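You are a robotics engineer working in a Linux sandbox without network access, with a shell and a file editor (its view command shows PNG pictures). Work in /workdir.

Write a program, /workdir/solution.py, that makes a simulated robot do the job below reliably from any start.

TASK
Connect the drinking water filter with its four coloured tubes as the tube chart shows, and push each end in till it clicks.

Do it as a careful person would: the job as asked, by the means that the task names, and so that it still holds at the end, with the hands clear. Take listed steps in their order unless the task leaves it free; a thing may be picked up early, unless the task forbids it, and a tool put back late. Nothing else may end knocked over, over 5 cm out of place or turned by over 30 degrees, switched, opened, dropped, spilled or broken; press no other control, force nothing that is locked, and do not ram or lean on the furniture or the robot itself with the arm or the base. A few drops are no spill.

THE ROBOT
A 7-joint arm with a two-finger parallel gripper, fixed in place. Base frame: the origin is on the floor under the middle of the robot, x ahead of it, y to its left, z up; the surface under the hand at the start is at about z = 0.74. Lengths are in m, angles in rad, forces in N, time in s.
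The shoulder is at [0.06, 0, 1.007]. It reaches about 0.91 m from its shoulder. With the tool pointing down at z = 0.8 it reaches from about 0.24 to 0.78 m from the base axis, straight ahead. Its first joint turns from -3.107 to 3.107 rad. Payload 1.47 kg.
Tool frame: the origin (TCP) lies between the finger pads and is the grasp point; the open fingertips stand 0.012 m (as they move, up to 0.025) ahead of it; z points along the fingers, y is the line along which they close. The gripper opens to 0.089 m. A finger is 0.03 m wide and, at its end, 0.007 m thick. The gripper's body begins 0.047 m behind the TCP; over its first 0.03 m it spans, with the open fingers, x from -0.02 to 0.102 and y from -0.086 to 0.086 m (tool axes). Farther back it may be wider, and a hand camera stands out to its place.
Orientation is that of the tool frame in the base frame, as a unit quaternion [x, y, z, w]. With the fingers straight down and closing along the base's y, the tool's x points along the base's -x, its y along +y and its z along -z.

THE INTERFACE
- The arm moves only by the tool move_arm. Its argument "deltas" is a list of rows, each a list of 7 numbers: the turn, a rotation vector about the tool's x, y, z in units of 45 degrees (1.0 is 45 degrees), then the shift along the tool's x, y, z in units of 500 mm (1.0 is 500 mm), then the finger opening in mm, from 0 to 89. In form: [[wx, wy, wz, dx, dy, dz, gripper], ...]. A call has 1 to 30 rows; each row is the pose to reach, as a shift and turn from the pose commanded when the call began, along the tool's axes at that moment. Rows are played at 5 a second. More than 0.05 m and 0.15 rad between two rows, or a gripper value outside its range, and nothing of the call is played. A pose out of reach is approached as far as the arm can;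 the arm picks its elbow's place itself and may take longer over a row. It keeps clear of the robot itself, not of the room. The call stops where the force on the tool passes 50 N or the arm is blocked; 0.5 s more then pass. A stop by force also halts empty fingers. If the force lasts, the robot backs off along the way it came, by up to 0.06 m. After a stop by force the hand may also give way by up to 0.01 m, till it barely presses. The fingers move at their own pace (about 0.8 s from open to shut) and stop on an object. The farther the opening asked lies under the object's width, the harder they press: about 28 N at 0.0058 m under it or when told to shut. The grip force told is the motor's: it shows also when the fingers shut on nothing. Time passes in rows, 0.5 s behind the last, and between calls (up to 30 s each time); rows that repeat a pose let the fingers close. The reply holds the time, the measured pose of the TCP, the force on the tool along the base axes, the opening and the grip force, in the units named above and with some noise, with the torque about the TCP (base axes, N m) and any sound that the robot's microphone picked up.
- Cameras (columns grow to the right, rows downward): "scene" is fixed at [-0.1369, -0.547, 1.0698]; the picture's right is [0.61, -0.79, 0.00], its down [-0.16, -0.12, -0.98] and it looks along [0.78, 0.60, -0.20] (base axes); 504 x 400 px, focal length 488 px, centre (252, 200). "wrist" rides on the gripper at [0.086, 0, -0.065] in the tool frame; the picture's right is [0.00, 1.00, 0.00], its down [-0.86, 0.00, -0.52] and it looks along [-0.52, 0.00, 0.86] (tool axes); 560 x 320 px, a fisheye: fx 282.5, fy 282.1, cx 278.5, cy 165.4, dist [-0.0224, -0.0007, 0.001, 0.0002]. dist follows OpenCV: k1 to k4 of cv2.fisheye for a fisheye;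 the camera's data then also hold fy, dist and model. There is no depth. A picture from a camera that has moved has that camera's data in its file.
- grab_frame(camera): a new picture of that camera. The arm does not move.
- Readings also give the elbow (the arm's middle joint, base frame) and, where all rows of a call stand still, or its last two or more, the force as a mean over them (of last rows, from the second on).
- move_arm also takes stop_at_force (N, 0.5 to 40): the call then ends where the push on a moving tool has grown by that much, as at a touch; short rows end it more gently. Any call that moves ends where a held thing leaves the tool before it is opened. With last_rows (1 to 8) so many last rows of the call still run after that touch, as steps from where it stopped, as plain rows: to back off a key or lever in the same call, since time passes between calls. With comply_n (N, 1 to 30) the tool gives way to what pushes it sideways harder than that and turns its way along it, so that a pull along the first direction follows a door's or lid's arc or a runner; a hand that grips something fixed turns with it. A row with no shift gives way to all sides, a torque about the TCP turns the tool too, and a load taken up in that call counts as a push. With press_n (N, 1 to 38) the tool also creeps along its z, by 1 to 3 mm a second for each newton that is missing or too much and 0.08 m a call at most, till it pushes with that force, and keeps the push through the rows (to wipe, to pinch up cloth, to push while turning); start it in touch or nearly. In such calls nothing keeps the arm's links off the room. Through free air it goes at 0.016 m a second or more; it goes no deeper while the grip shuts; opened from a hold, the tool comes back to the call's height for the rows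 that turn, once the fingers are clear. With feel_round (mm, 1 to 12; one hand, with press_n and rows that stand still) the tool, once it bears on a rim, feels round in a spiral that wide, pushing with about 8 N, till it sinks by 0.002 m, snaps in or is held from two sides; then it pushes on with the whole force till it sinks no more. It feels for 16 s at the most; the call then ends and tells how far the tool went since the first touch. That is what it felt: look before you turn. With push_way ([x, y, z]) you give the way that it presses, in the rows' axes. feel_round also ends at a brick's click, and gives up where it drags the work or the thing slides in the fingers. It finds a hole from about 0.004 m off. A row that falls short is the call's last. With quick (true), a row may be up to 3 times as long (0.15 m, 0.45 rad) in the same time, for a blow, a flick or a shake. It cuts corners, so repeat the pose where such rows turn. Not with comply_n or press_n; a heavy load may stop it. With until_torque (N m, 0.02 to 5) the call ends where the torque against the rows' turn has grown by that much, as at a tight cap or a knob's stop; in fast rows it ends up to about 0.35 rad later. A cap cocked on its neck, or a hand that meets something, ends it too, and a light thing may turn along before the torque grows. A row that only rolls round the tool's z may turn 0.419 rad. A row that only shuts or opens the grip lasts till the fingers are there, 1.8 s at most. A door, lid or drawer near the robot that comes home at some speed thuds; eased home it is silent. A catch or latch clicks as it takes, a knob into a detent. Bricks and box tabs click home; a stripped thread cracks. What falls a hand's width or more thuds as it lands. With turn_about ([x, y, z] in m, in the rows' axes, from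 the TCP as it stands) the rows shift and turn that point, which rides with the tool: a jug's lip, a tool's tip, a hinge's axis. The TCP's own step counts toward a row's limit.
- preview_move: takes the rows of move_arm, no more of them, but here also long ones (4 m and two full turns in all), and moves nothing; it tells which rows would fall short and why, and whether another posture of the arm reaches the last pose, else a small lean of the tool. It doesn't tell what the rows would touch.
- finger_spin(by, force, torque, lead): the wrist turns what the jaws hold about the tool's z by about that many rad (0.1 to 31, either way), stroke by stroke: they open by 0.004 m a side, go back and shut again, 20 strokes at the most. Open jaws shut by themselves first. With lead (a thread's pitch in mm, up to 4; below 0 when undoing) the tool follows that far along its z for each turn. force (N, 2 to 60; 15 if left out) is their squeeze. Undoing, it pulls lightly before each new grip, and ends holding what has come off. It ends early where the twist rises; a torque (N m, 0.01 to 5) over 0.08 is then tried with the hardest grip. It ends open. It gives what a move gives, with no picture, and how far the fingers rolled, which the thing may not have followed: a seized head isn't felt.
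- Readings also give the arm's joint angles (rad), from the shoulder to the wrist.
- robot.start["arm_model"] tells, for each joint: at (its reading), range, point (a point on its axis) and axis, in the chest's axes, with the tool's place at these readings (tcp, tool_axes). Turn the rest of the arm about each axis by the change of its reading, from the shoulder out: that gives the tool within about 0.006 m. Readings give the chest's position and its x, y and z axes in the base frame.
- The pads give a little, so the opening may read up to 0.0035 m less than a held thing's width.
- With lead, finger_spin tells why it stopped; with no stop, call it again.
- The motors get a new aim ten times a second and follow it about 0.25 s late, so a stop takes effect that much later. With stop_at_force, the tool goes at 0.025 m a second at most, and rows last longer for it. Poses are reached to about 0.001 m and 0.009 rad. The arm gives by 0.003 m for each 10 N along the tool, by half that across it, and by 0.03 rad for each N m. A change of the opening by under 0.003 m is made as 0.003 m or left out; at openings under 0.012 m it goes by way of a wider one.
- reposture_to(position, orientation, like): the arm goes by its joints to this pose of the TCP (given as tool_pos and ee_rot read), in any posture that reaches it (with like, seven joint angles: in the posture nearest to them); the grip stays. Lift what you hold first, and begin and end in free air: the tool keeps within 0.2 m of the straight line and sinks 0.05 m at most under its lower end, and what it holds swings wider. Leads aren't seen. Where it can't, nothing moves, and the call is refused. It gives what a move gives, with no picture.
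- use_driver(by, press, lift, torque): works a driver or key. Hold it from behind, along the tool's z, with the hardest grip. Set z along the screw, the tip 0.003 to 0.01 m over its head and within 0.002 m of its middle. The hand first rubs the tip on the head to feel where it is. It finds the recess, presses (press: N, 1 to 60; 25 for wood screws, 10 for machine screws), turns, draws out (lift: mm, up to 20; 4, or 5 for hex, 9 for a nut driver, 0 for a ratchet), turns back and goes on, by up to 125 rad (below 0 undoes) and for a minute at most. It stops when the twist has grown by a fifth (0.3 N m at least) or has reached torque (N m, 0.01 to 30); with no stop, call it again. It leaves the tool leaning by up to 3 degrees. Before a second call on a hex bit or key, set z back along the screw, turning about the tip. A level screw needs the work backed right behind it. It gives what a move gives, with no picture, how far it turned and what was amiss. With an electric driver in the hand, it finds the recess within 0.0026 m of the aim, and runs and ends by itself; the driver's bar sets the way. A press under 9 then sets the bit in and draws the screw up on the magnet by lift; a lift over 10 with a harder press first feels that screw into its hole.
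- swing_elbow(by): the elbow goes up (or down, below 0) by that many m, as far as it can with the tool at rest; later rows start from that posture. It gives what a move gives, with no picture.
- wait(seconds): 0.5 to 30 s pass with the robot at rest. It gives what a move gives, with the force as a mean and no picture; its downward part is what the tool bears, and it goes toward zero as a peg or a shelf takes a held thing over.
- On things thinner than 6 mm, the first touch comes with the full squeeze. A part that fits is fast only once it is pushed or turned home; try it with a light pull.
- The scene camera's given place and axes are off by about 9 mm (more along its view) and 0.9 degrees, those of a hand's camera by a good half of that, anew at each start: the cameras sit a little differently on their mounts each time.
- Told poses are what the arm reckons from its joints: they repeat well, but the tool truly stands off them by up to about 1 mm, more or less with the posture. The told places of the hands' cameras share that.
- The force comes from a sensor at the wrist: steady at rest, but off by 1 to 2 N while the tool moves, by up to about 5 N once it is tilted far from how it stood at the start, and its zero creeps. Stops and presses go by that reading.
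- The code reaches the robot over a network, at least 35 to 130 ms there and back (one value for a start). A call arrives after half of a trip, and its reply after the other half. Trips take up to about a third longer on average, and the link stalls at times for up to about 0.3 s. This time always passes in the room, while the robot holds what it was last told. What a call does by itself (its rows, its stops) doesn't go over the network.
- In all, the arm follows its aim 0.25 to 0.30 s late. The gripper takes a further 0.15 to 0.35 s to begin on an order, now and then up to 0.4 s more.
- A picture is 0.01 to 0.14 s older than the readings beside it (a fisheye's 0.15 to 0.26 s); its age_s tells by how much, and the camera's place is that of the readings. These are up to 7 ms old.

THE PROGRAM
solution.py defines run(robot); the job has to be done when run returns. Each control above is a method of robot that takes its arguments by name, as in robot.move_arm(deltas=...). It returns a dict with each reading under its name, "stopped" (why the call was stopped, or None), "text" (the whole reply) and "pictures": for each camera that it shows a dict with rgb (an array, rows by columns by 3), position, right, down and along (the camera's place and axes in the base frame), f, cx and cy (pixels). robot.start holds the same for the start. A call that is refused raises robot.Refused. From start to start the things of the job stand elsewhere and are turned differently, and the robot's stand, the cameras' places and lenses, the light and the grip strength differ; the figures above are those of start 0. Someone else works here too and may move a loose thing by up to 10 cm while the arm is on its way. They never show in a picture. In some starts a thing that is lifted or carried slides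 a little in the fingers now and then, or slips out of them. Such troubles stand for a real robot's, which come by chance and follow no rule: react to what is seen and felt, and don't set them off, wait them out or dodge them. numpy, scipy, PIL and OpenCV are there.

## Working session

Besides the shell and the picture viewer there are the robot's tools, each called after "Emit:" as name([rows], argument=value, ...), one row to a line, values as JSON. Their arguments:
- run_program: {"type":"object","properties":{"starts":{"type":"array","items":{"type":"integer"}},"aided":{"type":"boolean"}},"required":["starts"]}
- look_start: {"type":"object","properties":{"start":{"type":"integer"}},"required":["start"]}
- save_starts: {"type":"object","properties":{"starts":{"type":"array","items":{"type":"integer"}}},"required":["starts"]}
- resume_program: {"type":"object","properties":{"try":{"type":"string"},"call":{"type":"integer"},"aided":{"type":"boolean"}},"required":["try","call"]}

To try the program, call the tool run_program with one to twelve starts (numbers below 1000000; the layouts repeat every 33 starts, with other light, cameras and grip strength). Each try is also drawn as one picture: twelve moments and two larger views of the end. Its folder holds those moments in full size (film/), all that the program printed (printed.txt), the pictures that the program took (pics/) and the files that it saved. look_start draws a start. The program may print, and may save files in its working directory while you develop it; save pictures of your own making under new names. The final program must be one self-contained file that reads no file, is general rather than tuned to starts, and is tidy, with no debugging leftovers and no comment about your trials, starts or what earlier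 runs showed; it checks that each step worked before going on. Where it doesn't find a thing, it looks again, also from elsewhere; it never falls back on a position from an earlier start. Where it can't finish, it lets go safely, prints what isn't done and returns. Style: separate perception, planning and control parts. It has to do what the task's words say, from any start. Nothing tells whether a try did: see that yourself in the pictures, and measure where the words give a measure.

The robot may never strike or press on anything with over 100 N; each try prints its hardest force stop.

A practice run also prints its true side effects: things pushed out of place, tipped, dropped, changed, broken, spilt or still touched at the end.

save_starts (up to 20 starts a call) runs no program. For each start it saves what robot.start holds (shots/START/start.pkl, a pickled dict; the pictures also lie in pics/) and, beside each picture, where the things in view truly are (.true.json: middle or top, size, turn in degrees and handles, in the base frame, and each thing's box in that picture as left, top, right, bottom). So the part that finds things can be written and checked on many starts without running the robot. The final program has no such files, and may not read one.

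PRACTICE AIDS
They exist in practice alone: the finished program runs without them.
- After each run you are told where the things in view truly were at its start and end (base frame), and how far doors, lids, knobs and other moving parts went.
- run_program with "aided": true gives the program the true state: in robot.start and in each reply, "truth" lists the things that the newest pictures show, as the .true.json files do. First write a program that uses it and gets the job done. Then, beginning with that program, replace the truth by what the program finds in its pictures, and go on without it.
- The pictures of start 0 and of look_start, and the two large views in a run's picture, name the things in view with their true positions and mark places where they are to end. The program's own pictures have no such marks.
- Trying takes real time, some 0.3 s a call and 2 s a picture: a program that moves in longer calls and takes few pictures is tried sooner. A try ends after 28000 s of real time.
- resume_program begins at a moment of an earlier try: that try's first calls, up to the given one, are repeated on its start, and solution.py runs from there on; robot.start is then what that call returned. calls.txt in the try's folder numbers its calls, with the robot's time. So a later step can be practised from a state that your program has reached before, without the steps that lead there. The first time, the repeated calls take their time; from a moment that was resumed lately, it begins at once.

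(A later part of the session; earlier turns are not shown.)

```bash
cd /workdir && ls && wc -l src/*.py dev/dbg.py && cat build.sh && cat src/a_head.py
```

```text
build.sh
clicks.py
dev
ed.py
kin.py
lf.py
lg.py
lib.py
mklib.sh
mock.py
mom.py
mont.py
ov.py
pics
pk.py
pp.py
pu.py
reg.py
rod.py
runs
shots
solution.py
src
src_v2
src_v3
start0
summ.py
t1.py
t10.py
t11.py
t12.py
t13.py
t14.py
t15.py
t16.py
t17.py
t18.py
t19.py
t2.py
t3.py
t4.py
t5.py
t6.py
t7.py
t8.py
t9.py
viz
   94 src/a_head.py
   88 src/b_view.py
  131 src/c_filter.py
   24 src/d_colour.py
  234 src/e_ends.py
  138 src/g_geom.py
  135 src/h_room.py
  283 src/i_plan.py
  104 src/k_arm.py
  434 src/l_job.py
   30 dev/dbg.py
 1695 total
#!/bin/sh
# build.sh [extra.py] : development build
cat src/[a-k]_*.py dev/dbg.py src/l_job.py $1 > solution.py
import itertools
from collections import namedtuple

import cv2
import numpy as np
from scipy.optimize import least_squares
from scipy.spatial import cKDTree
from scipy.spatial.distance import cdist
from scipy.spatial.transform import Rotation

UP = np.array([0.0, 0.0, 1.0])
TABLE_Z = 0.74

# The tube chart. When one end is held stem down, the other hangs `aside` of it and `drop` lower;
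# `sway` tells how far the bend between them may lean over.
Tube = namedtuple("Tube", "colour ports length aside drop sway")
TUBES = (Tube("red", ("SUPPLY", "SEDIMENT IN"), 0.28, 0.034, 0.021, 0.1),
         Tube("yellow", ("SEDIMENT OUT", "CARBON IN"), 0.38, 0.068, 0.137, 0.25),
         Tube("green", ("CARBON OUT", "POLISH IN"), 0.38, 0.068, 0.137, 0.25),
         Tube("blue", ("POLISH OUT", "TAP"), 0.28, 0.034, 0.021, 0.1))

PORTS = {
    "SUPPLY": (-0.072, 0.185), "POLISH IN": (-0.072, 0.125), "CARBON IN": (0.0, 0.125),
    "SEDIMENT IN": (0.072, 0.125), "POLISH OUT": (-0.072, -0.125), "CARBON OUT": (0.0, -0.125),
    "SEDIMENT OUT": (0.072, -0.125), "TAP": (0.072, -0.185),
}
PORT_HEIGHT, BOARD_HEIGHT = 0.0763, 0.012
SLEEVE_LENGTH, SLEEVE_RADIUS, STEM_LENGTH = 0.025, 0.008, 0.016
# Front, back (along the axis, from the sleeve's front), radius, and whether it is coloured.
END_PARTS = ((STEM_LENGTH, 0.0, 0.0033, 0), (0.0, -SLEEVE_LENGTH, SLEEVE_RADIUS, 1),
             (-SLEEVE_LENGTH, -0.0285, 0.0055, 0), (-0.0285, -0.0325, 0.0043, 0), (-0.0325, -0.1, 0.0032, 1))
LYING_HEIGHT, TUBE_RADIUS, ARCH_SWAY = 0.0074, 0.0035, 0.3
MIN_MATCH = 0.66
OPENING, APPROACH = 0.031, 0.04
PADS, FINGERS = 18, 28
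CARRY_Z, STATION_Z, SWING_HEIGHT, HOVER_PITCH = 1.05, 1.09, 0.07, -0.38
# Views for calibrating the hand camera: place along the filter, distance, azimuth and tilt in degrees.
SURVEY = ((0.14, 0.2, 140, 35), (0.14, 0.17, 60, 5), (0.0, 0.21, 0, 5), (-0.14, 0.17, -60, 5), (-0.14, 0.2, -140, 35))
SCAN = ((0.52, 0.38), (0.35, 0.25), (0.55, 0.12), (0.32, 0.0), (0.55, -0.12), (0.35, -0.25), (0.52, -0.38))
STRETCH = (0.16, 0.632)
SLEEVE_WIDTHS, TUBE_WIDTHS = (0.0125, 0.0195), (0.002, 0.009)
HOME_HEIGHT = 0.0028
ROUNDS, ATTEMPTS = 3, 3
MAX_TWIST = np.radians(165)
SHOULDER = np.array([0.06, 0.0, 1.007])
CAMERA_AT = np.array([0.086, 0.0, -0.065])
CAMERA_PITCH = np.radians(31.2)


def unit(v):
    v = np.asarray(v, float)
    return v / (np.linalg.norm(v, axis=-1, keepdims=True) + 1e-12)


def wrap(angle):
    return (angle + np.pi) % (2 * np.pi) - np.pi


def heading(azimuth):
    return np.array([np.cos(azimuth), np.sin(azimuth), 0.0])


def azimuth_of(vector):
    return np.arctan2(vector[1], vector[0])


def turn(vector):
    return Rotation.from_rotvec(vector).as_matrix()


def hand_frame(azimuth, pitch=0.0, roll=0.0):
    """Tool axes with the camera towards `azimuth`; a positive pitch raises the camera."""
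    (ca, cp, cr), (sa, sp, sr) = np.cos([azimuth, pitch, roll]), np.sin([azimuth, pitch, roll])
    return np.array([[ca, -sa, 0], [sa, ca, 0], [0, 0, 1]]) @ [[cp, sp * sr, sp * cr], [0, -cr, sr], [sp, -cp * sr, -cp * cr]]


def hand_angles(frame):
    azimuth, pitch, roll = Rotation.from_matrix(frame).as_euler("ZYX")
    return np.array([azimuth, -pitch, wrap(roll - np.pi)])



def hand_balls(opening):
    """The hand as balls (x, y, z, radius) in the tool frame; the pads come first, then the links."""
    pads = [(x, side * (opening / 2 + 0.0035), z, 0.0035)
            for side in (-1, 1) for x in (-0.0115, 0.0, 0.0115) for z in (0.0215, 0.012, 0.002)]
    links = [(x, side * (opening / 2 + y), z, radius) for side in (-1, 1) for x, y, z, radius in (
        (-0.008, 0.007, -0.009, 0.008), (0.008, 0.007, -0.009, 0.008), (0.0, 0.011, -0.025, 0.016),
        (0.0, 0.02, -0.042, 0.016), (0.0, 0.036, -0.058, 0.017))]
    body = [(0.0, y, z, radius) for y in (-0.018, 0.018) for z, radius in ((-0.08, 0.032), (-0.115, 0.039))]
    wrist = [(0.0, 0.0, z, 0.05) for z in (-0.16, -0.205, -0.25)]
    camera = [(0.095, 0.0, -0.08, 0.024), (0.072, 0.0, -0.1, 0.013), (0.052, 0.0, -0.117, 0.013)]
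    return np.array(pads + links + body + wrist + camera)
```

```bash
cd /workdir && cat src/l_job.py
```

```text
class Trouble(Exception):
    """A step did not work out."""


class Eyes:
    """Takes pictures with the hand camera."""

    def __init__(self, arm):
        self.arm, self.mount, self.cast = arm, np.zeros(6), np.ones(3)

    def look(self):
        reply = self.arm.robot.grab_frame(camera="wrist")
        dbg_pic(self.arm, reply, self.mount, self.cast)  #DBG
        view = View(reply["pictures"]["wrist"], self.mount, self.cast)
        fingers = hand_balls(self.arm.width)[:FINGERS]
        view.hide(self.arm.pose.at(fingers[:, :3]), fingers[:, 3])
        return view

    def look_from(self, pose, room=None, plugs=()):
        """A view from a pose, with the sleeves of some plugs blanked out."""
        if room:
            self.arm.travel(pose, room)
        else:
            self.arm.play(through(self.arm.aim, pose) + [pose] * 2)
        view = self.look()
        view.hide(np.reshape([plug.middle for plug in plugs], (-1, 3)), [SLEEVE_RADIUS] * len(plugs))
        return view

    def overviews(self, room=None):
        """Views from high over the places where the filter may stand."""
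        for x, y in ((0.6, 0.03), (0.55, 0.2), (0.55, -0.15), (0.45, 0.0)):
            azimuth = np.copysign(2.45, self.arm.aim.angles[0])
            yield self.look_from(viewpoint([x, y, TABLE_Z + PORT_HEIGHT], 0.34, azimuth, 0.26).in_reach(), room)

    def survey(self):
        """Calibrate the camera on the filter; gives the filter's pose and the views taken."""
        for overview in self.overviews():
            rough = search_filter(overview)
            if rough is None:
                continue
            way, views = np.sign(self.arm.aim.angles[0]), [overview]
            for y, distance, azimuth, tilt in SURVEY:
                target = rough.to_base([0.0, way * y, PORT_HEIGHT])
                views.append(self.look_from(viewpoint(target, distance, way * np.radians(azimuth), np.radians(tilt)).in_reach()))
            fitted = calibrate(views, rough)
            if fitted:
                self.mount, filter_ = fitted
                self.cast = white_balance(views[3], filter_)
                for view in views:
                    view.cast = self.cast
                return filter_, views
        raise Trouble("the filter was not found")

    def follow_filter(self, scene):
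        """Find the filter again, in case it has been moved."""
        for view in self.overviews(scene.room()):
            rough = search_filter(view, scene.filter.table_z)
            fits = [refit_filter([view], guess, (0.015, 0.006, 0.003)) for guess in (scene.filter, rough) if guess]
            fitted, rings = max(fits, key=lambda fit: fit[1])
            print(" follow", [(f.pose.round(3), n) for f, n in fits])  #DBG
            if rings >= 2:
                return scene.move_filter(fitted)
            if rough:
                return scene.move_filter(rough) if np.linalg.norm(rough.pose[:2] - scene.filter.pose[:2]) > 0.015 else None


class Hand:
    """Grips, carries and pushes in tube ends."""

    def __init__(self, arm):
        self.arm, self.hold, self.width, self.trail, self.unloaded = arm, None, 0.0, [], arm.wrench

    def end(self):
        return self.hold.end(self.arm.pose)

    def close_on(self, end, pose, approach, widths):
        over = pose.shifted(approach * 0.025)
        if not self.arm.feel(self.arm.aim.towards(over) + over.towards(pose, 0.01) + [pose], 5):
            raise Trouble("something is in the fingers' way")
        hold = Hold.taken(self.arm.pose, end)
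        self.arm.grip(0.0)
        if not widths[0] < self.arm.width < widths[1]:
            raise Trouble("the fingers have not caught it")
        self.hold, self.width, self.trail = hold, self.arm.width, [pose]

    def open(self):
        if self.arm.opening < OPENING:
            self.arm.grip(OPENING)
        self.hold = None

    def check(self):
        if self.arm.width < self.width - 0.004 or "left the tool" in self.arm.reply["text"]:
            self.hold = None
            raise Trouble("it slipped out of the fingers")

    def carry(self, poses, careful=False):
        done = self.arm.feel(poses, 5) if careful else self.arm.play(poses)
        self.trail += poses if done else poses[:self.arm.reached(poses)]
        self.check()
        if not done:
            raise Trouble("it is caught on the way")

    def draw_back(self):
        """Take the open fingers off whatever is between them."""
        self.open()
        self.trail = []
        away = self.arm.aim.backed(0.09)
        self.arm.feel(through(self.arm.aim, away.in_reach()) + [away.in_reach()])

    def put_back(self):
        """Return what is held to where it was taken, and draw back."""
        if self.hold:
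            way = [self.arm.aim] + self.trail[::-1]
            low = next(i for i, pose in enumerate(way) if pose.distance(way[-1]) < 0.15)
            if self.arm.play(way[1:low]):
                self.arm.feel(way[low:], 5)
        self.draw_back()

    def height_over(self, top):
        print("   h", ((self.end().shoulder - top) * 1000).round(1))  #DBG
        return self.end().shoulder[2] - top[2]

    def find_hole(self, top, azimuth):
        """Set the stem into a port's hole."""
        for offset in (0.0, 0.007, -0.007):
            above = self.hold.upright(top + offset * heading(azimuth) + UP * (STEM_LENGTH + 0.007), azimuth)
            self.carry(self.arm.aim.towards(above, 0.02))
            self.unloaded = self.arm.settled_wrench()
            touched = not self.arm.go(above.shifted(-UP * 0.021), step=0.002, stop_at_force=3)
            self.check()
            if touched and not self.arm.clicks and self.height_over(top) > 0.0135:
                self.arm.play([self.arm.aim] * 3, press_n=13, feel_round=6, push_way=(-self.arm.aim.frame[2]).tolist())
            if self.arm.clicks or touched and 0.0025 < self.height_over(top) <= 0.0135:
                return
            self.arm.go(self.arm.aim.shifted(UP * (0.023 - self.height_over(top))), step=0.01)
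        raise Trouble("the port's hole was not found")

    def load(self, point):
        """The force on the hand, and its moment about a point."""
        force, torque = self.arm.wrench - self.unloaded
        return force, torque + np.cross(self.arm.pose.position - point, force)

    def push(self, top, lowest, limit):
        """Push down ever harder, twisting to and fro against the friction, till the click, a height or a force."""
        stem = top - UP * 0.005
        for twist in (0.07, *[-0.14, 0.14] * 9):
            force, moment = self.load(stem)
            print("   push %.1f" % (self.height_over(top) * 1000), force.round(1), moment.round(2), np.degrees(self.arm.pose.angles).round(1))  #DBG
            if self.arm.clicks or self.height_over(top) < lowest or force[2] > limit:
                break
            aim = straight_push(self.arm.aim, stem, force, moment, 0.0 if np.hypot(*force[:2]) > 3.5 else 3.0)
            if not self.arm.go(aim.turned(UP * twist, stem), step=0.0025, rest=1):
                break
        self.arm.go(self.arm.pose)
        self.open()

    def seat(self, top, azimuth, lean):
        """Push an end that stands in a port: with a fresh grip, then with the fingertips on the back of its sleeve."""
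        self.hold = Hold.planned(lean, 0.011)
        self.arm.go(self.hold.upright(top + UP * 0.008, azimuth), step=0.01)
        self.unloaded = self.arm.settled_wrench()
        self.arm.grip(0.0)
        self.push(top, 0.001, 34)
        if not self.arm.clicks:
            self.hold = Hold.pressing(lean)
            above = self.hold.upright(top + UP * (SLEEVE_LENGTH + STEM_LENGTH + 0.003), azimuth)
            self.arm.go(above, step=0.01)
            self.unloaded = self.arm.settled_wrench()
            self.arm.grip(0.01)
            if not self.arm.go(above.shifted(-UP * 0.022), step=0.002, stop_at_force=3):
                self.push(top, SLEEVE_LENGTH - 0.001, 29)
            self.open()

    def insert(self, top, azimuth):
        lean, self.arm.clicks = self.hold.lean, 0
        self.find_hole(top, azimuth)
        self.push(top, 0.001, 34)
        if not self.arm.clicks:
            self.seat(top, azimuth, lean)


class Job:
    """Connects the tubes one after the other."""

    def __init__(self, robot):
        self.arm = Arm(robot)
        self.eyes, self.hand = Eyes(self.arm), Hand(self.arm)
        self.scene, self.failed = None, []

    def run(self):
        self.arm.opening = OPENING
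        filter_, views = self.eyes.survey()
        self.scene = Scene(filter_)
        self.scene.note(views)
        for tube in TUBES:
            self.scene.places[tube] = likely_places(views, tube.colour, self.scene.room(), self.scene.free)[:2]
        self.connect_all()

    def connect_all(self):
        for _ in range(ROUNDS):
            for tube in TUBES:
                self.connect(tube)
            self.inspect()
            if not self.undone():
                break

    def undone(self):
        home = self.scene.plugged - self.scene.proud if self.scene else ()
        return [f"{tube.colour} tube in {port}" for tube in TUBES for port in tube.ports if port not in home]

    def park(self):
        self.hand.open()
        if self.scene:
            self.arm.travel(station_over(self.arm.aim), self.scene.room())

    def connect(self, tube):
        """Do whatever a tube still needs; after trouble, look again and go on from what is found."""
        for _ in range(ATTEMPTS):
            try:
                dbg_state(self)  #DBG
                for port in self.scene.proud.intersection(tube.ports):
                    self.press_again(tube, port)
                if not self.scene.plugs(tube):
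                    self.plug_first(tube)
                    dbg_state(self)  #DBG
                if len(self.scene.plugs(tube)) == 1:
                    self.plug_second(tube)
                return
            except Trouble as trouble:
                print(f"The {tube.colour} tube: {trouble}.")
                if self.hand.trail and not self.hand.hold:
                    self.scene.places[tube] = [[*self.arm.pose.position[:2], TABLE_Z + 0.02]] + self.scene.places[tube][:1]
                self.hand.put_back()
                self.eyes.follow_filter(self.scene)

    def places_to_look(self, tube):
        """Where a tube's loose ends may be: first the known places, then what a scan of the table shows."""
        known = list(np.array(self.scene.places[tube]))
        for plug in self.scene.plugs(tube):
            known = [self.scene.hanging[tube].middle] * 2 + [plug.shoulder + 0.07 * heading(a) - 0.02 * UP for a in (0, 3.1, 1.6, 4.7)]
        yield from known
        last = known[0][:2] if known else self.arm.aim.position[:2]
        for x, y in sorted(SCAN, key=lambda place: np.linalg.norm(place - last)):
            pose = viewpoint([x, y, TABLE_Z], 0.36, azimuth_of((x, y)), 0.1).in_reach()
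            room = self.scene.room()
            yield from likely_places([self.eyes.look_from(pose, room)], tube.colour, room, self.scene.free)[:2]

    def locate(self, tube):
        """A tube's loose ends, from as many views as it takes."""
        plugs, views = self.scene.plugs(tube), []
        for place in self.places_to_look(tube):
            for _ in range(2):
                room = self.scene.room()
                poses = plan_views(place, self.arm.aim, room, 0.85 if plugs else 0.35, [unit(view.place - place) for view in views])
                views = views[-4:] + [self.eyes.look_from(pose, room, plugs) for pose in poses]
                ends = find_ends(views, tube.colour, self.scene.free)[:2 - len(plugs)] if poses else []
                for end in ends: dbg_end(end, tube.colour, "found%d" % len(end.views))  #DBG
                if poses:
                    self.scene.note(views[-2:])
                if not ends or ends[0].match > 0.75 and min(np.linalg.norm(view.place - ends[0].middle) for view in ends[0].views) < 0.3:
                    break
                place = ends[0].middle
            if ends:
                levels = [room.floor(end.middle) + LYING_HEIGHT for end in ends]
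                return [fit_end(end.views, end, tube.colour, level) if lies_flat(end, level) else end for end, level in zip(ends, levels)]
        return []

    def take(self, tube, grasp, room):
        """Grip an end, after a last look at it from close by."""
        self.failed.append(grasp.pose)
        above = grasp.pose.shifted(grasp.approach * APPROACH)
        view = self.eyes.look_from(above, room, self.scene.plugs(tube))
        if self.arm.pose.distance(above) > 0.02:
            raise Trouble("the hand does not get to it")
        end, level = grasp.end, room.floor(grasp.end.middle) + LYING_HEIGHT
        end = fit_end([view], end, tube.colour, level) if lies_flat(end, level) else fit_end(end.views + [view], end, tube.colour)
        dbg_end(end, tube.colour, "take")  #DBG
        if overlap(end, patch_of(view, end, tube.colour)) < 0.5 or np.linalg.norm(end.middle - grasp.end.middle) > 0.008:
            raise Trouble("the end is not where it was")
        self.hand.close_on(end, grasp.hold.on(end, grasp.side, grasp.pose.angles[0]), grasp.approach, SLEEVE_WIDTHS)
        self.dbg_held(tube)  #DBG

    def take_piece(self, grasp, room):
        """Grip a lying tube somewhere between its ends, with the fingertips just over the table."""
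        self.failed.append(grasp.pose)
        if not self.arm.travel(grasp.pose.shifted(grasp.approach * APPROACH), room):
            raise Trouble("it is out of reach")
        self.hand.close_on(grasp.end, grasp.pose.shifted(-UP * 0.0015), grasp.approach, TUBE_WIDTHS)

    def dbg_held(self, tube, view=None):  #DBG
        view = view or self.eyes.look()  #DBG
        dbg_end(self.hand.end(), tube.colour, "held")  #DBG
        fit_held(view, tube.colour, self.hand.end(), self.arm.pose.frame @ self.hand.hold.back)  #DBG

    def lift(self, tube, pitch):
        end = self.hand.end()
        over = end.middle - 0.06 * end.axis
        over[2] = CARRY_Z
        path = lift_path(self.hand.hold, self.arm.aim, over, pitch)
        self.scene.lying[tube] = np.zeros((0, 3))
        self.hand.carry(path + path[-1:] * 2, careful=True)

    def move_tube(self, tube, ends, room):
        """Lay a tube down in front of the filter, where it is easy to take."""
        grasp = plan_move(ends, room, self.failed)
        piece = None if grasp and grasp.cost < 4 else plan_piece(self.scene.lying[tube], room.adding(ends), self.failed)
        print(" move", [g and (round(g.cost, 1), round(np.degrees(g.hold.lean)), np.degrees(g.pose.angles).round(), g.pose.position.round(3)) for g in (grasp, piece)])  #DBG
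        if piece and (grasp is None or piece.cost + 2 < grasp.cost):
            self.take_piece(piece, room)
        elif grasp:
            self.take(tube, grasp, room)
        else:
            raise Trouble("no part of it can be taken")
        self.lift(tube, 0.0)
        self.lay_down(tube, room)

    def lay_down(self, tube, room):
        hold = self.hand.hold
        first, last = plan_lay_down(self.arm.aim, room)
        angles = [azimuth_of(last - first), np.pi / 2 - hold.lean]
        print(" lay", first, last)  #DBG
        above = Pose.holding(hold.shoulder, [*first[:2], CARRY_Z], [angles[0], 0.0])
        low, down = (Pose.holding(hold.shoulder, last + UP * height, angles) for height in (0.02, 0.0015))
        self.hand.carry(carry_path(hold, self.arm.aim, above, self.scene.filter))
        self.hand.carry([pose.in_reach() for pose in above.towards(low, 0.025)])
        self.arm.go(down, step=0.005, stop_at_force=4)
        self.hand.open()
        self.hand.trail = []
        self.arm.go(self.arm.aim.shifted(UP * 0.06))
        self.scene.places[tube] = [last - 0.02 * heading(angles[0])]

    def plug_first(self, tube):
        for moves in range(3):
            ends = self.locate(tube)
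            if ends:
                self.scene.places[tube] = [np.mean([end.middle for end in ends], axis=0)]
            room = self.scene.room(without=tube)
            planner = FirstPlanner(tube, room)
            plan = plan_first(ends, self.scene.lying[tube], room, planner, self.failed)
            if plan: print(" plan %.1f %.1f lean %.0f" % (plan[0], plan[1].cost, np.degrees(plan[1].hold.lean)), np.degrees(plan[1].pose.angles).round(), plan[2])  #DBG
            if plan and plan[0] < 9 + 10 * moves:
                break
            self.move_tube(tube, ends, room)
        else:
            raise Trouble("no end lies well enough to be taken")
        _, grasp, side = plan
        self.take(tube, grasp, room)
        self.lift(tube, HOVER_PITCH)
        view = self.eyes.look()
        self.dbg_held(tube, view)  #DBG
        side = hanging_side(view, tube, self.hand.end(), self.arm.pose.angles[0], room) or side
        _, port, azimuth = planner.best(self.hand.hold, side)
        print(" first", port, round(np.degrees(azimuth)), side)  #DBG
        hover = Pose.holding(self.hand.hold.shoulder, self.scene.filter.port(port) + UP * 0.12, [azimuth, HOVER_PITCH])
        self.hand.carry(carry_path(self.hand.hold, self.arm.aim, hover, self.scene.filter) + [hover] * 3)
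        self.scene.hanging[tube] = hanging_end(tube, self.scene.filter.port(port), hanging_azimuth(azimuth, side), room)
        self.insert(tube, port, azimuth)

    def plug_second(self, tube):
        ends = self.locate(tube)
        if not ends:
            raise Trouble("its free end was not found")
        (plug,), (port,) = self.scene.plugs(tube), set(tube.ports) - self.scene.plugged
        self.scene.hanging[tube], top = ends[0], self.scene.filter.port(port)
        swing = plan_second(tube, ends[0], plug, top, self.scene.room(without=tube), self.failed)
        if swing is None:
            raise Trouble("its free end cannot be reached")
        print(" second %s %.1f %.1f lean %.0f" % (port, swing.cost, swing.grasp.cost, np.degrees(swing.grasp.hold.lean)), np.degrees(swing.grasp.pose.angles).round(), "round %.0f to %.0f" % (np.degrees(swing.around), np.degrees(swing.azimuth)))  #DBG
        self.take(tube, swing.grasp, self.scene.room())
        path = through(self.arm.aim, *swing_path(self.hand.hold, self.arm.aim, plug, top, swing))
        self.hand.carry(path + path[-1:] * 3, careful=True)
        self.insert(tube, port, swing.azimuth)

    def aim_at(self, port, view):
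        """The top of a port, from a view close over it."""
        fitted, rings = refit_filter([view], self.scene.filter, (0.008, 0.003))
        pixel = find_ring(view, fitted.port(port), 0.003)
        print(" aim", rings, ((fitted.pose - self.scene.filter.pose) * 1000).round(1), pixel is not None and ((view.on_level(pixel, fitted.pose[2]) - self.scene.filter.port(port)) * 1000).round(1))  #DBG
        if pixel is None and rings < 2:
            raise Trouble("its port is not where it was")
        if rings >= 3:
            self.scene.move_filter(fitted)
        return fitted.port(port) if pixel is None else view.on_level(pixel, fitted.pose[2])

    def insert(self, tube, port, azimuth):
        view = self.eyes.look()
        self.dbg_held(tube, view)  #DBG
        top = self.aim_at(port, view)
        self.hand.insert(top, azimuth)
        self.confirm(tube, port, top)
        self.failed.clear()

    def press_again(self, tube, port):
        top, room, hold = self.scene.filter.port(port), self.scene.room(without=tube), Hold.planned(0.6, 0.011)
        azimuth = AZIMUTHS[np.argmin(insertion_costs(hold, top, room) + self.scene.crowding(tube, top))]
        if not self.arm.travel(hold.upright(top + UP * 0.008, azimuth).backed(0.06), self.scene.room()):
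            raise Trouble(f"the hand does not get to {port}")
        self.arm.clicks = 0
        self.hand.seat(top, azimuth, hold.lean)
        self.confirm(tube, port, top)

    def confirm(self, tube, port, top):
        """Draw back from a port and make sure that the end sits in it."""
        self.hand.draw_back()
        height = plug_height(self.eyes.look(), tube.colour, top)
        print(" PLUGGED", tube.colour, port, self.arm.clicks, height)  #DBG
        dbg_end(End(top, -UP), tube.colour, "plug")  #DBG
        self.scene.record(port, 0.0 if self.arm.clicks else height)
        if port not in self.scene.plugged - self.scene.proud:
            self.scene.places[tube] = [top - UP * 0.05]
            raise Trouble(f"it has not clicked home in {port}")

    def inspect(self):
        """Look at the plugs from both ends of the filter, and take back those that are not home."""
        for side in (1, -1) if self.arm.aim.position[1] > self.scene.filter.pose[1] else (-1, 1):
            views = [self.eyes.look_from(pose, self.scene.room()) for pose in inspection_views(self.scene.filter, side)]
            for tube in TUBES:
                for port in self.scene.plugged.intersection(tube.ports):
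                    height = standing_height(views, tube.colour, self.scene.filter.port(port)) if PORTS[port][1] * side > 0 else None
                    if PORTS[port][1] * side > 0: print(" inspect", port, height)  #DBG
                    if height is not None:
                        self.scene.record(port, height)


def run(robot):
    job = Job(robot)
    try:
        job.run()
    except (Trouble, robot.Refused) as trouble:
        print(f"Stopping: {trouble}.")
        job.hand.put_back()
    job.park()
    print("Not done: " + ", ".join(job.undone()) if job.undone() else "All eight ends are home.")
```

```bash
cd /workdir && cat src/g_geom.py src/h_room.py src/k_arm.py
```

```text
class Pose:
    """A place of the TCP with the hand's azimuth (not wrapped, as the wrist has stops), pitch and roll."""

    def __init__(self, position, angles):
        self.position, self.angles = np.array(position, float), np.array([*angles, 0.0][:3], float)
        self.frame = hand_frame(*self.angles)

    @staticmethod
    def holding(point, target, angles):
        """The pose that puts a point of the tool frame on a target."""
        pose = Pose(target, angles)
        pose.position -= pose.frame @ point
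        return pose

    def at(self, points):
        return self.position + np.asarray(points) @ self.frame.T

    def shifted(self, shift):
        return Pose(self.position + shift, self.angles)

    def turned(self, vector, about):
        angles = hand_angles(turn(vector) @ self.frame)
        angles[0] = self.angles[0] + wrap(angles[0] - self.angles[0])
        return Pose(about + turn(vector) @ (self.position - about), angles)

    def backed(self, distance):
        return self.shifted(-distance * self.frame[:, 2])

    def levelled(self, most):
        return Pose(self.position, [self.angles[0], *np.clip(self.angles[1:], -most, most)])

    def distance(self, other):
        return np.linalg.norm(self.position - other.position) + 0.1 * np.linalg.norm(self.angles - other.angles)

    def towards(self, goal, step=0.04, turn_step=0.12):
        """Evenly spaced poses on the way to a goal."""
        shift, swing = goal.position - self.position, goal.angles - self.angles
        count = int(max(1, np.ceil(np.linalg.norm(shift) / step), np.ceil(np.abs(swing).sum() / turn_step)))
        return [Pose(self.position + shift * k / count, self.angles + swing * k / count) for k in range(1, count + 1)]

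    def bearing(self):
        return azimuth_of(self.position - SHOULDER)

    def stretch(self):
        """How far the wrist is from the shoulder."""
        back = SHOULDER - self.at([0.0, 0.0, -0.247])
        along = back @ self.frame[:, 2]
        return np.hypot(along, np.sqrt(max(back @ back - along ** 2, 0)) - 0.076)

    def strain(self):
        """0 for a pose that is easily reached, up to 1 at the arm's limits, infinite beyond."""
        stretch, twist = self.stretch(), abs(self.angles[0] - self.bearing())
        if not STRETCH[0] <= stretch <= STRETCH[1] or twist > MAX_TWIST + 0.02:
            return np.inf
        return max(0.0, (stretch - 0.58) / 0.05, (0.24 - stretch) / 0.08, (twist - 2.6) / 0.5)

    def unwound(self, near=None):
        """The same pose with its azimuth within the wrist's stops, on the side of the azimuth `near`."""
        near = self.bearing() if near is None else near
        azimuth = np.clip(near + wrap(self.angles[0] - near), self.bearing() - MAX_TWIST, self.bearing() + MAX_TWIST)
        return Pose(self.position, [azimuth, *self.angles[1:]])

    def in_reach(self):
        """The nearest pose towards or away from the shoulder that the arm reaches."""
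        pose = self
        for _ in range(6):
            excess = pose.stretch() - np.clip(pose.stretch(), *STRETCH)
            if excess:
                pose = pose.shifted(-1.1 * excess * heading(pose.bearing()))
        return pose


def viewpoint(target, distance, azimuth, tilt):
    """The pose from which the hand camera sees a target above the fingers, looking `tilt` off the vertical."""
    sight = CAMERA_PITCH - 0.14
    return Pose.holding(CAMERA_AT + distance * np.array([-np.sin(sight), 0.0, np.cos(sight)]), target, [azimuth, sight - tilt])


class Hold:
    """How an end sits in the fingers: its shoulder and axis in the tool frame."""

    def __init__(self, shoulder, lean):
        self.shoulder, self.lean = np.array(shoulder, float), lean
        self.axis = np.array([np.sin(lean), 0.0, np.cos(lean)])
        self.back = np.array([np.cos(lean), 0.0, -np.sin(lean)])

    @staticmethod
    def planned(lean, depth):
        """The fingers' corners reach `depth` past the axis and stay clear of the port when the end is home."""
        hold = Hold([-0.015, 0.0, 0.025], lean)
        hold.shoulder += depth * hold.back + ((depth + 0.0066) * np.tan(lean) + 0.003) * hold.axis
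        return hold

    @staticmethod
    def centred(lean, depth):
        """The middle of the sleeve lies at the middle of the fingertips, whose corners reach `depth` past it."""
        hold = Hold([0.0, 0.0, 0.025], lean)
        hold.shoulder += (depth - 0.015 * abs(np.cos(lean))) * hold.back + SLEEVE_LENGTH / 2 * hold.axis
        return hold

    @staticmethod
    def pressing(lean):
        """The "shoulder" is the place of the fingertips that bears on a sleeve's back."""
        return Hold([0.011, 0.0, 0.025], max(lean, 0.5))

    @staticmethod
    def taken(pose, end):
        """The hold after the fingers have centred an end at this pose."""
        middle, axis = (end.middle - pose.position) @ pose.frame * [1, 0, 1], unit(end.axis @ pose.frame * [1, 0, 1])
        return Hold(middle + axis * SLEEVE_LENGTH / 2, np.arctan2(axis[0], axis[2]))

    def on(self, end, side, near=None):
        """The pose that holds an end so, with the hand towards `side` of it."""
        back = unit(side - end.axis * (side @ end.axis))
        frame = (np.outer(end.axis, self.axis) + np.outer(back, self.back)
                 + np.outer(np.cross(end.axis, back), np.cross(self.axis, self.back)))
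        angles = Pose(end.shoulder - frame @ self.shoulder, hand_angles(frame)).unwound(near).angles
        return Pose.holding(self.shoulder - self.axis * SLEEVE_LENGTH / 2, end.middle, angles)

    def upright(self, shoulder, azimuth):
        """The pose that holds the end stem down."""
        return Pose.holding(self.shoulder, shoulder, [azimuth, -self.lean])

    def end(self, pose):
        return End(pose.at(self.shoulder), pose.frame @ self.axis)



def holds(kind, leans, depths):
    """Holds with their costs, from the costs of leans (in degrees) and of depths."""
    return [(kind(np.radians(lean), depth), leans[lean] + depths[depth]) for lean in leans for depth in depths]


FIRST_HOLDS = holds(Hold.planned, {32: 0.3, 39: 0.0, 45: 0.2, 53: 1.2}, {0.0064: 0.4, 0.011: 0.0})
SECOND_HOLDS = holds(Hold.planned, {25: 0.8, 32: 0.0, 39: 0.1, 45: 0.4, 52: 1.2}, {0.0064: 0.9, 0.012: 0.0})
MOVING_HOLDS = holds(Hold.centred, {45: 0.6, 65: 0.0, 85: 0.0, 105: 0.3}, {0.0052: 0.4, 0.011: 0.0})
PIECE_HOLDS = holds(Hold.centred, {70: 0.5, 90: 0.0}, {0.0052: 0.0})

def arch(first, second, length):
    """Points along a tube of this length that runs between two ends."""
    a, b = (end.shoulder - 0.033 * end.axis for end in (first, second))
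    t = np.linspace(0, 1, 40)[:, None]
    for reach in np.arange(0.02, 0.3, 0.01):
        points = (1 - t) ** 3 * a + 3 * (1 - t) * t * ((1 - t) * (a - reach * first.axis) + t * (b - reach * second.axis)) + t ** 3 * b
        if np.linalg.norm(np.diff(points, axis=0), axis=1).sum() > length:
            break
    return points


def hanging_tube(tube, plug, end):
    """Points that cover where a half-connected tube may be: its bend sags outwards and may lean to a side."""
    points = arch(plug, end, tube.length)
    rise = np.maximum(points[:, 2] - np.linspace(points[0, 2], points[-1, 2], len(points)), 0)
    out = heading(azimuth_of(end.middle - plug.middle))
    leans = [a * out + b * tube.sway * np.cross(UP, out) - c * tube.sway * UP
             for a, b, c in ((0.1, 0, 0), (0.25, 0, 0.8), (0.15, -1, 0.4), (0.15, 1, 0.4))]
    return np.concatenate([points + (rise ** 1.5 / np.sqrt(rise.max() + 1e-6))[:, None] * lean for lean in leans])


class Room:
    """What the hand has to keep off: solid things, and the tubes, which give way."""

    def __init__(self, filter_, ends=(), tubes=(), arches=()):
        self.filter, self.ends, self.tube_points, self.arches = filter_, list(ends), list(tubes), list(arches)
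        self.sleeves = np.array([end.shoulder - d * end.axis for end in ends for d in (0.003, 0.013, 0.023)]).reshape(-1, 3)
        self.tubes = cKDTree(np.concatenate([np.zeros((1, 3)), *tubes]))

    def adding(self, ends=(), tubes=()):
        return Room(self.filter, self.ends + list(ends), self.tube_points + list(tubes), self.arches)

    def floor(self, point):
        """The height of the board or the table under a point."""
        x, y, _ = np.abs(self.filter.to_local(point))
        return self.filter.table_z + (BOARD_HEIGHT if x < 0.112 and y < 0.215 else 0.0)

    def solid(self, points):
        """Distance from the table, the filter, the sleeves and the chart."""
        x, y, z = np.moveaxis(self.filter.to_local(points), -1, 0)
        row, mirrored, side = x - np.clip(np.rint(x / 0.072), -1, 1) * 0.072, x * np.sign(y) + 0.072, np.abs(y)

        def outside(*gaps):
            return np.sqrt(sum(np.maximum(gap, 0) ** 2 for gap in gaps))

        parts = [z, outside(np.abs(x) - 0.112, side - 0.215, z - BOARD_HEIGHT),
                 outside(np.hypot(row, z - 0.045) - 0.027, side - 0.108),
                 outside(np.hypot(row, side - 0.125) - 0.0105, z - PORT_HEIGHT),
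                 outside(np.hypot(mirrored, side - 0.185) - 0.0105, z - PORT_HEIGHT),
                 outside(np.abs(mirrored) - 0.014, np.abs(side - 0.192) - 0.021, z - 0.042),
                 outside(0.94 * (0.135 - x) + 0.34 * z, side - 0.27, z - 0.28)]
        parts += [np.linalg.norm(points - sleeve, axis=-1) - 0.009 for sleeve in self.sleeves]
        return np.min(parts, axis=0)

    def soft(self, points):
        """Distance from the tubes; a finished arch counts as thicker the higher it is, as it may lean to a side."""
        distances = [self.tubes.query(points, distance_upper_bound=0.1)[0]]
        for course in self.arches:
            gaps = cdist(points.reshape(-1, 3), course) - ARCH_SWAY * (course[:, 2] - course[0, 2])
            distances.append(gaps.min(1).reshape(points.shape[:-1]))
        return np.min(distances, axis=0) - TUBE_RADIUS

    def gaps(self, poses):
        """For each pose and each ball of the hand: the gap to the solid things, and to the tubes."""
        balls = hand_balls(OPENING)
        centres = np.array([pose.at(balls[:, :3]) for pose in poses])
        return self.solid(centres) - balls[:, 3], self.soft(centres) - balls[:, 3]

    def tightness(self, poses, pad_gap=0.002):
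        """For each pose: 0 with room all round the hand, more where it is tight, infinite where it collides."""
        solid, soft = self.gaps(poses)
        pads, rest = solid[:, :PADS].min(1), solid[:, PADS:].min(1)
        cost = (2 * np.clip(1 - rest / 0.015, 0, 1) ** 2 + np.clip(1 - soft.min(1) / 0.012, 0, 3.5) ** 2
                + 4 * np.clip(-soft[:, :PADS].min(1) / 0.002, 0, 1))
        return np.where((pads < pad_gap) | (rest < 0.003), np.inf, cost + 0.7 * np.clip(1 - (pads - pad_gap) / 0.006, 0, 1))



class Scene:
    """What is known of the filter and the tubes."""

    def __init__(self, filter_):
        self.filter, self.plugged, self.proud = filter_, set(), set()
        self.places = {tube: [] for tube in TUBES}
        self.lying = {tube: np.zeros((0, 3)) for tube in TUBES}
        self.hanging = {}

    def plugs(self, tube):
        return [End(self.filter.port(port), -UP) for port in tube.ports if port in self.plugged]

    def record(self, port, height):
        """Keep how high a sleeve stands in a port: home, proud of it, or not there at all."""
        self.plugged = self.plugged | {port} if np.isfinite(height) else self.plugged - {port}
        self.proud = self.proud | {port} if HOME_HEIGHT < height < np.inf else self.proud - {port}

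    def move_filter(self, filter_):
        for tube, end in self.hanging.items():
            self.hanging[tube] = End(filter_.to_base(self.filter.to_local(end.shoulder)), filter_.axes @ self.filter.axes.T @ end.axis)
        self.filter = filter_

    def crowding(self, tube, top):
        """For each of AZIMUTHS: how much a plugged tube leads towards a hand at its port."""
        return 3 * np.maximum(np.cos(AZIMUTHS - azimuth_of(self.course(tube).mean(0) - top)), 0)

    def course(self, tube):
        """Points along a tube."""
        plugs = self.plugs(tube)
        if len(plugs) == 2:
            return arch(*plugs, tube.length)
        return hanging_tube(tube, plugs[0], self.hanging[tube]) if plugs else self.lying[tube]

    def room(self, without=None):
        tubes = [tube for tube in TUBES if tube is not without]
        ends = [plug for tube in TUBES for plug in self.plugs(tube)]
        ends += [self.hanging[tube] for tube in tubes if len(self.plugs(tube)) == 1]
        return Room(self.filter, ends, [self.course(tube) for tube in tubes if len(self.plugs(tube)) < 2],
                    [self.course(tube) for tube in tubes if len(self.plugs(tube)) == 2])

    def free(self, points):
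        """Whether a loose end or tube can be at these points."""
        x, y, z = points.T
        inside = (x > 0.15) & (x < 0.95) & (np.abs(y) < 0.6) & (z > self.filter.table_z) & (z < 1.0)
        plugs = [End(self.filter.port(port) + UP * height, -UP) for port in self.plugged for height in (0.0, 0.008)]
        inside[inside] = Room(self.filter, plugs).solid(points[inside]) > 0.003
        return inside

    def note(self, views):
        """Keep what some views show of the tubes that lie on the table."""
        for tube in TUBES:
            if not self.plugs(tube):
                old = self.lying[tube]
                unseen = np.isnan([view.values(view.clear, old) for view in views]).sum(0) > len(views) - 2
                seen = lying_tube(views, tube.colour, self.filter.table_z + 0.005, self.free)
                self.lying[tube] = np.concatenate([old[unseen], seen])

class Arm:
    """Moves the hand through poses and keeps the newest readings."""

    def __init__(self, robot):
        self.robot, self.clicks = robot, 0
        self.opening = min(robot.start["gripper_width"], 0.089)
        if robot.start["grip_force"] > 10: self.opening = 0.0  #DBG
        self._read(robot.start, azimuth_of(robot.start["tool_pos"] - SHOULDER) - robot.start["joint angles"][6])
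        self.aim = self.pose

    def _read(self, reply, azimuth):
        self.reply = reply
        self.clicks += any(line.startswith("heard") and ("snap" in line or "click" in line) for line in reply["text"].splitlines())
        self.width = reply["gripper_width"]
        self.wrench = np.array([reply["contact_force"], reply["ft_torque"]], float)
        self.pose = Pose(reply["tool_pos"], hand_angles(Rotation.from_quat(reply["ee_rot"]).as_matrix()))
        self.pose.angles[0] = azimuth + wrap(self.pose.angles[0] - azimuth)

    def _rows(self, poses):
        return [[*map(float, Rotation.from_matrix(self.aim.frame.T @ pose.frame).as_rotvec() / (np.pi / 4)),
                 *map(float, (pose.position - self.aim.position) @ self.aim.frame / 0.5), self.opening * 1000]
                for pose in poses]

    def play(self, poses, **options):
        """Run through poses; False if the arm stopped or fell short."""
        poses = [pose for a, b in zip([self.aim] + poses, poses) for pose in a.towards(b, 0.048, 0.145)]
        for first in range(0, len(poses), 30):
            part = poses[first:first + 30]
            self._read(self.robot.move_arm(deltas=self._rows(part), **options), part[len(part) // 2].angles[0])
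            dbg_move(self, part[-1])  #DBG
            if self.reply["stopped"] or "out of reach" in self.reply["text"] or "press_n" in options:
                self.aim = self.pose
                return False
            self.aim = part[-1]
        return True

    def go(self, goal, rest=0, step=0.04, **options):
        return self.play(self.aim.towards(goal, step) + [goal] * rest, **options)

    def reached(self, poses):
        """The number of the pose that the hand is nearest to."""
        return int(np.argmin([pose.distance(self.pose) for pose in poses]))

    def feel(self, poses, force=4):
        """Run slowly through poses; False where something resists twice, as a single stop may be the sensor's drift."""
        stuck = None
        while not self.play(poses, stop_at_force=force):
            if not self.reply["stopped"] or stuck and stuck.distance(self.pose) < 0.02:
                return False
            stuck, poses = self.pose, poses[self.reached(poses):]
        return True

    def follow(self, route, room):
        """Run along a route, feeling the way near tubes; go back where something resists."""
        route = [self.aim] + route + route[-1:] * 2
        near = room.gaps(route)[1].min(1) < 0.012
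        for careful, part in itertools.groupby(range(1, len(route)), lambda i: near[i - 1] or near[i]):
            poses = [route[i] for i in part]
            if not (self.feel(poses) if careful else self.play(poses)):
                if self.reply["stopped"]:
                    print("   RESISTS")  #DBG
                    self.play(route[:max(self.reached(route), 1)][::-1])
                return False
        return True

    def settled_wrench(self):
        """The force and the torque at rest, as a mean of a few readings."""
        readings = [self.robot.wait(seconds=0.5) for _ in range(3)]
        return np.mean([[reading["contact_force"], reading["ft_torque"]] for reading in readings], axis=0)

    def grip(self, opening):
        self.opening = opening
        self.play([self.aim] * 4)

    def drifted(self):
        """Whether the elbow or the wrist has wandered off the upright posture, as they do over many moves."""
        joints = self.reply["joint angles"]
        return abs(joints[2]) > 0.9 or abs(joints[4]) > 1.7 or abs(joints[6] + self.aim.angles[0] - self.aim.bearing()) > 1.7

    def straighten(self, pose, room):
        """Rise into free air and go to a pose there, arriving with the elbow up."""
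        self.follow(plan_route(self.aim, station_over(self.aim), room), room)
        if self.pose.position[2] < STATION_Z - 0.06:
            self.go(self.aim.shifted(UP * (STATION_Z - self.aim.position[2])).in_reach())
        like = [pose.bearing(), 0.0, 0.0, 1.8, 0.0, 1.3, pose.bearing() - pose.angles[0]]
        try:
            reply = self.robot.reposture_to(position=pose.position.tolist(), like=[float(angle) for angle in like],
                                            orientation=Rotation.from_matrix(pose.frame).as_quat().tolist())
        except self.robot.Refused as refusal:
            print("The arm keeps its posture:", refusal)
            return
        self._read(reply, pose.angles[0])
        print("   reposture")  #DBG
        dbg_move(self, pose)  #DBG
        self.aim = self.pose if reply["stopped"] else pose

    def travel(self, goal, room):
        """Take the empty hand to a goal and let it settle there; False if it did not get there."""
        if not self.drifted() and self.follow(plan_route(self.aim, goal, room), room) and not self.drifted():
            return True
        self.straighten(station_over(goal), room)
        return self.follow(plan_route(self.aim, goal, room), room)
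```

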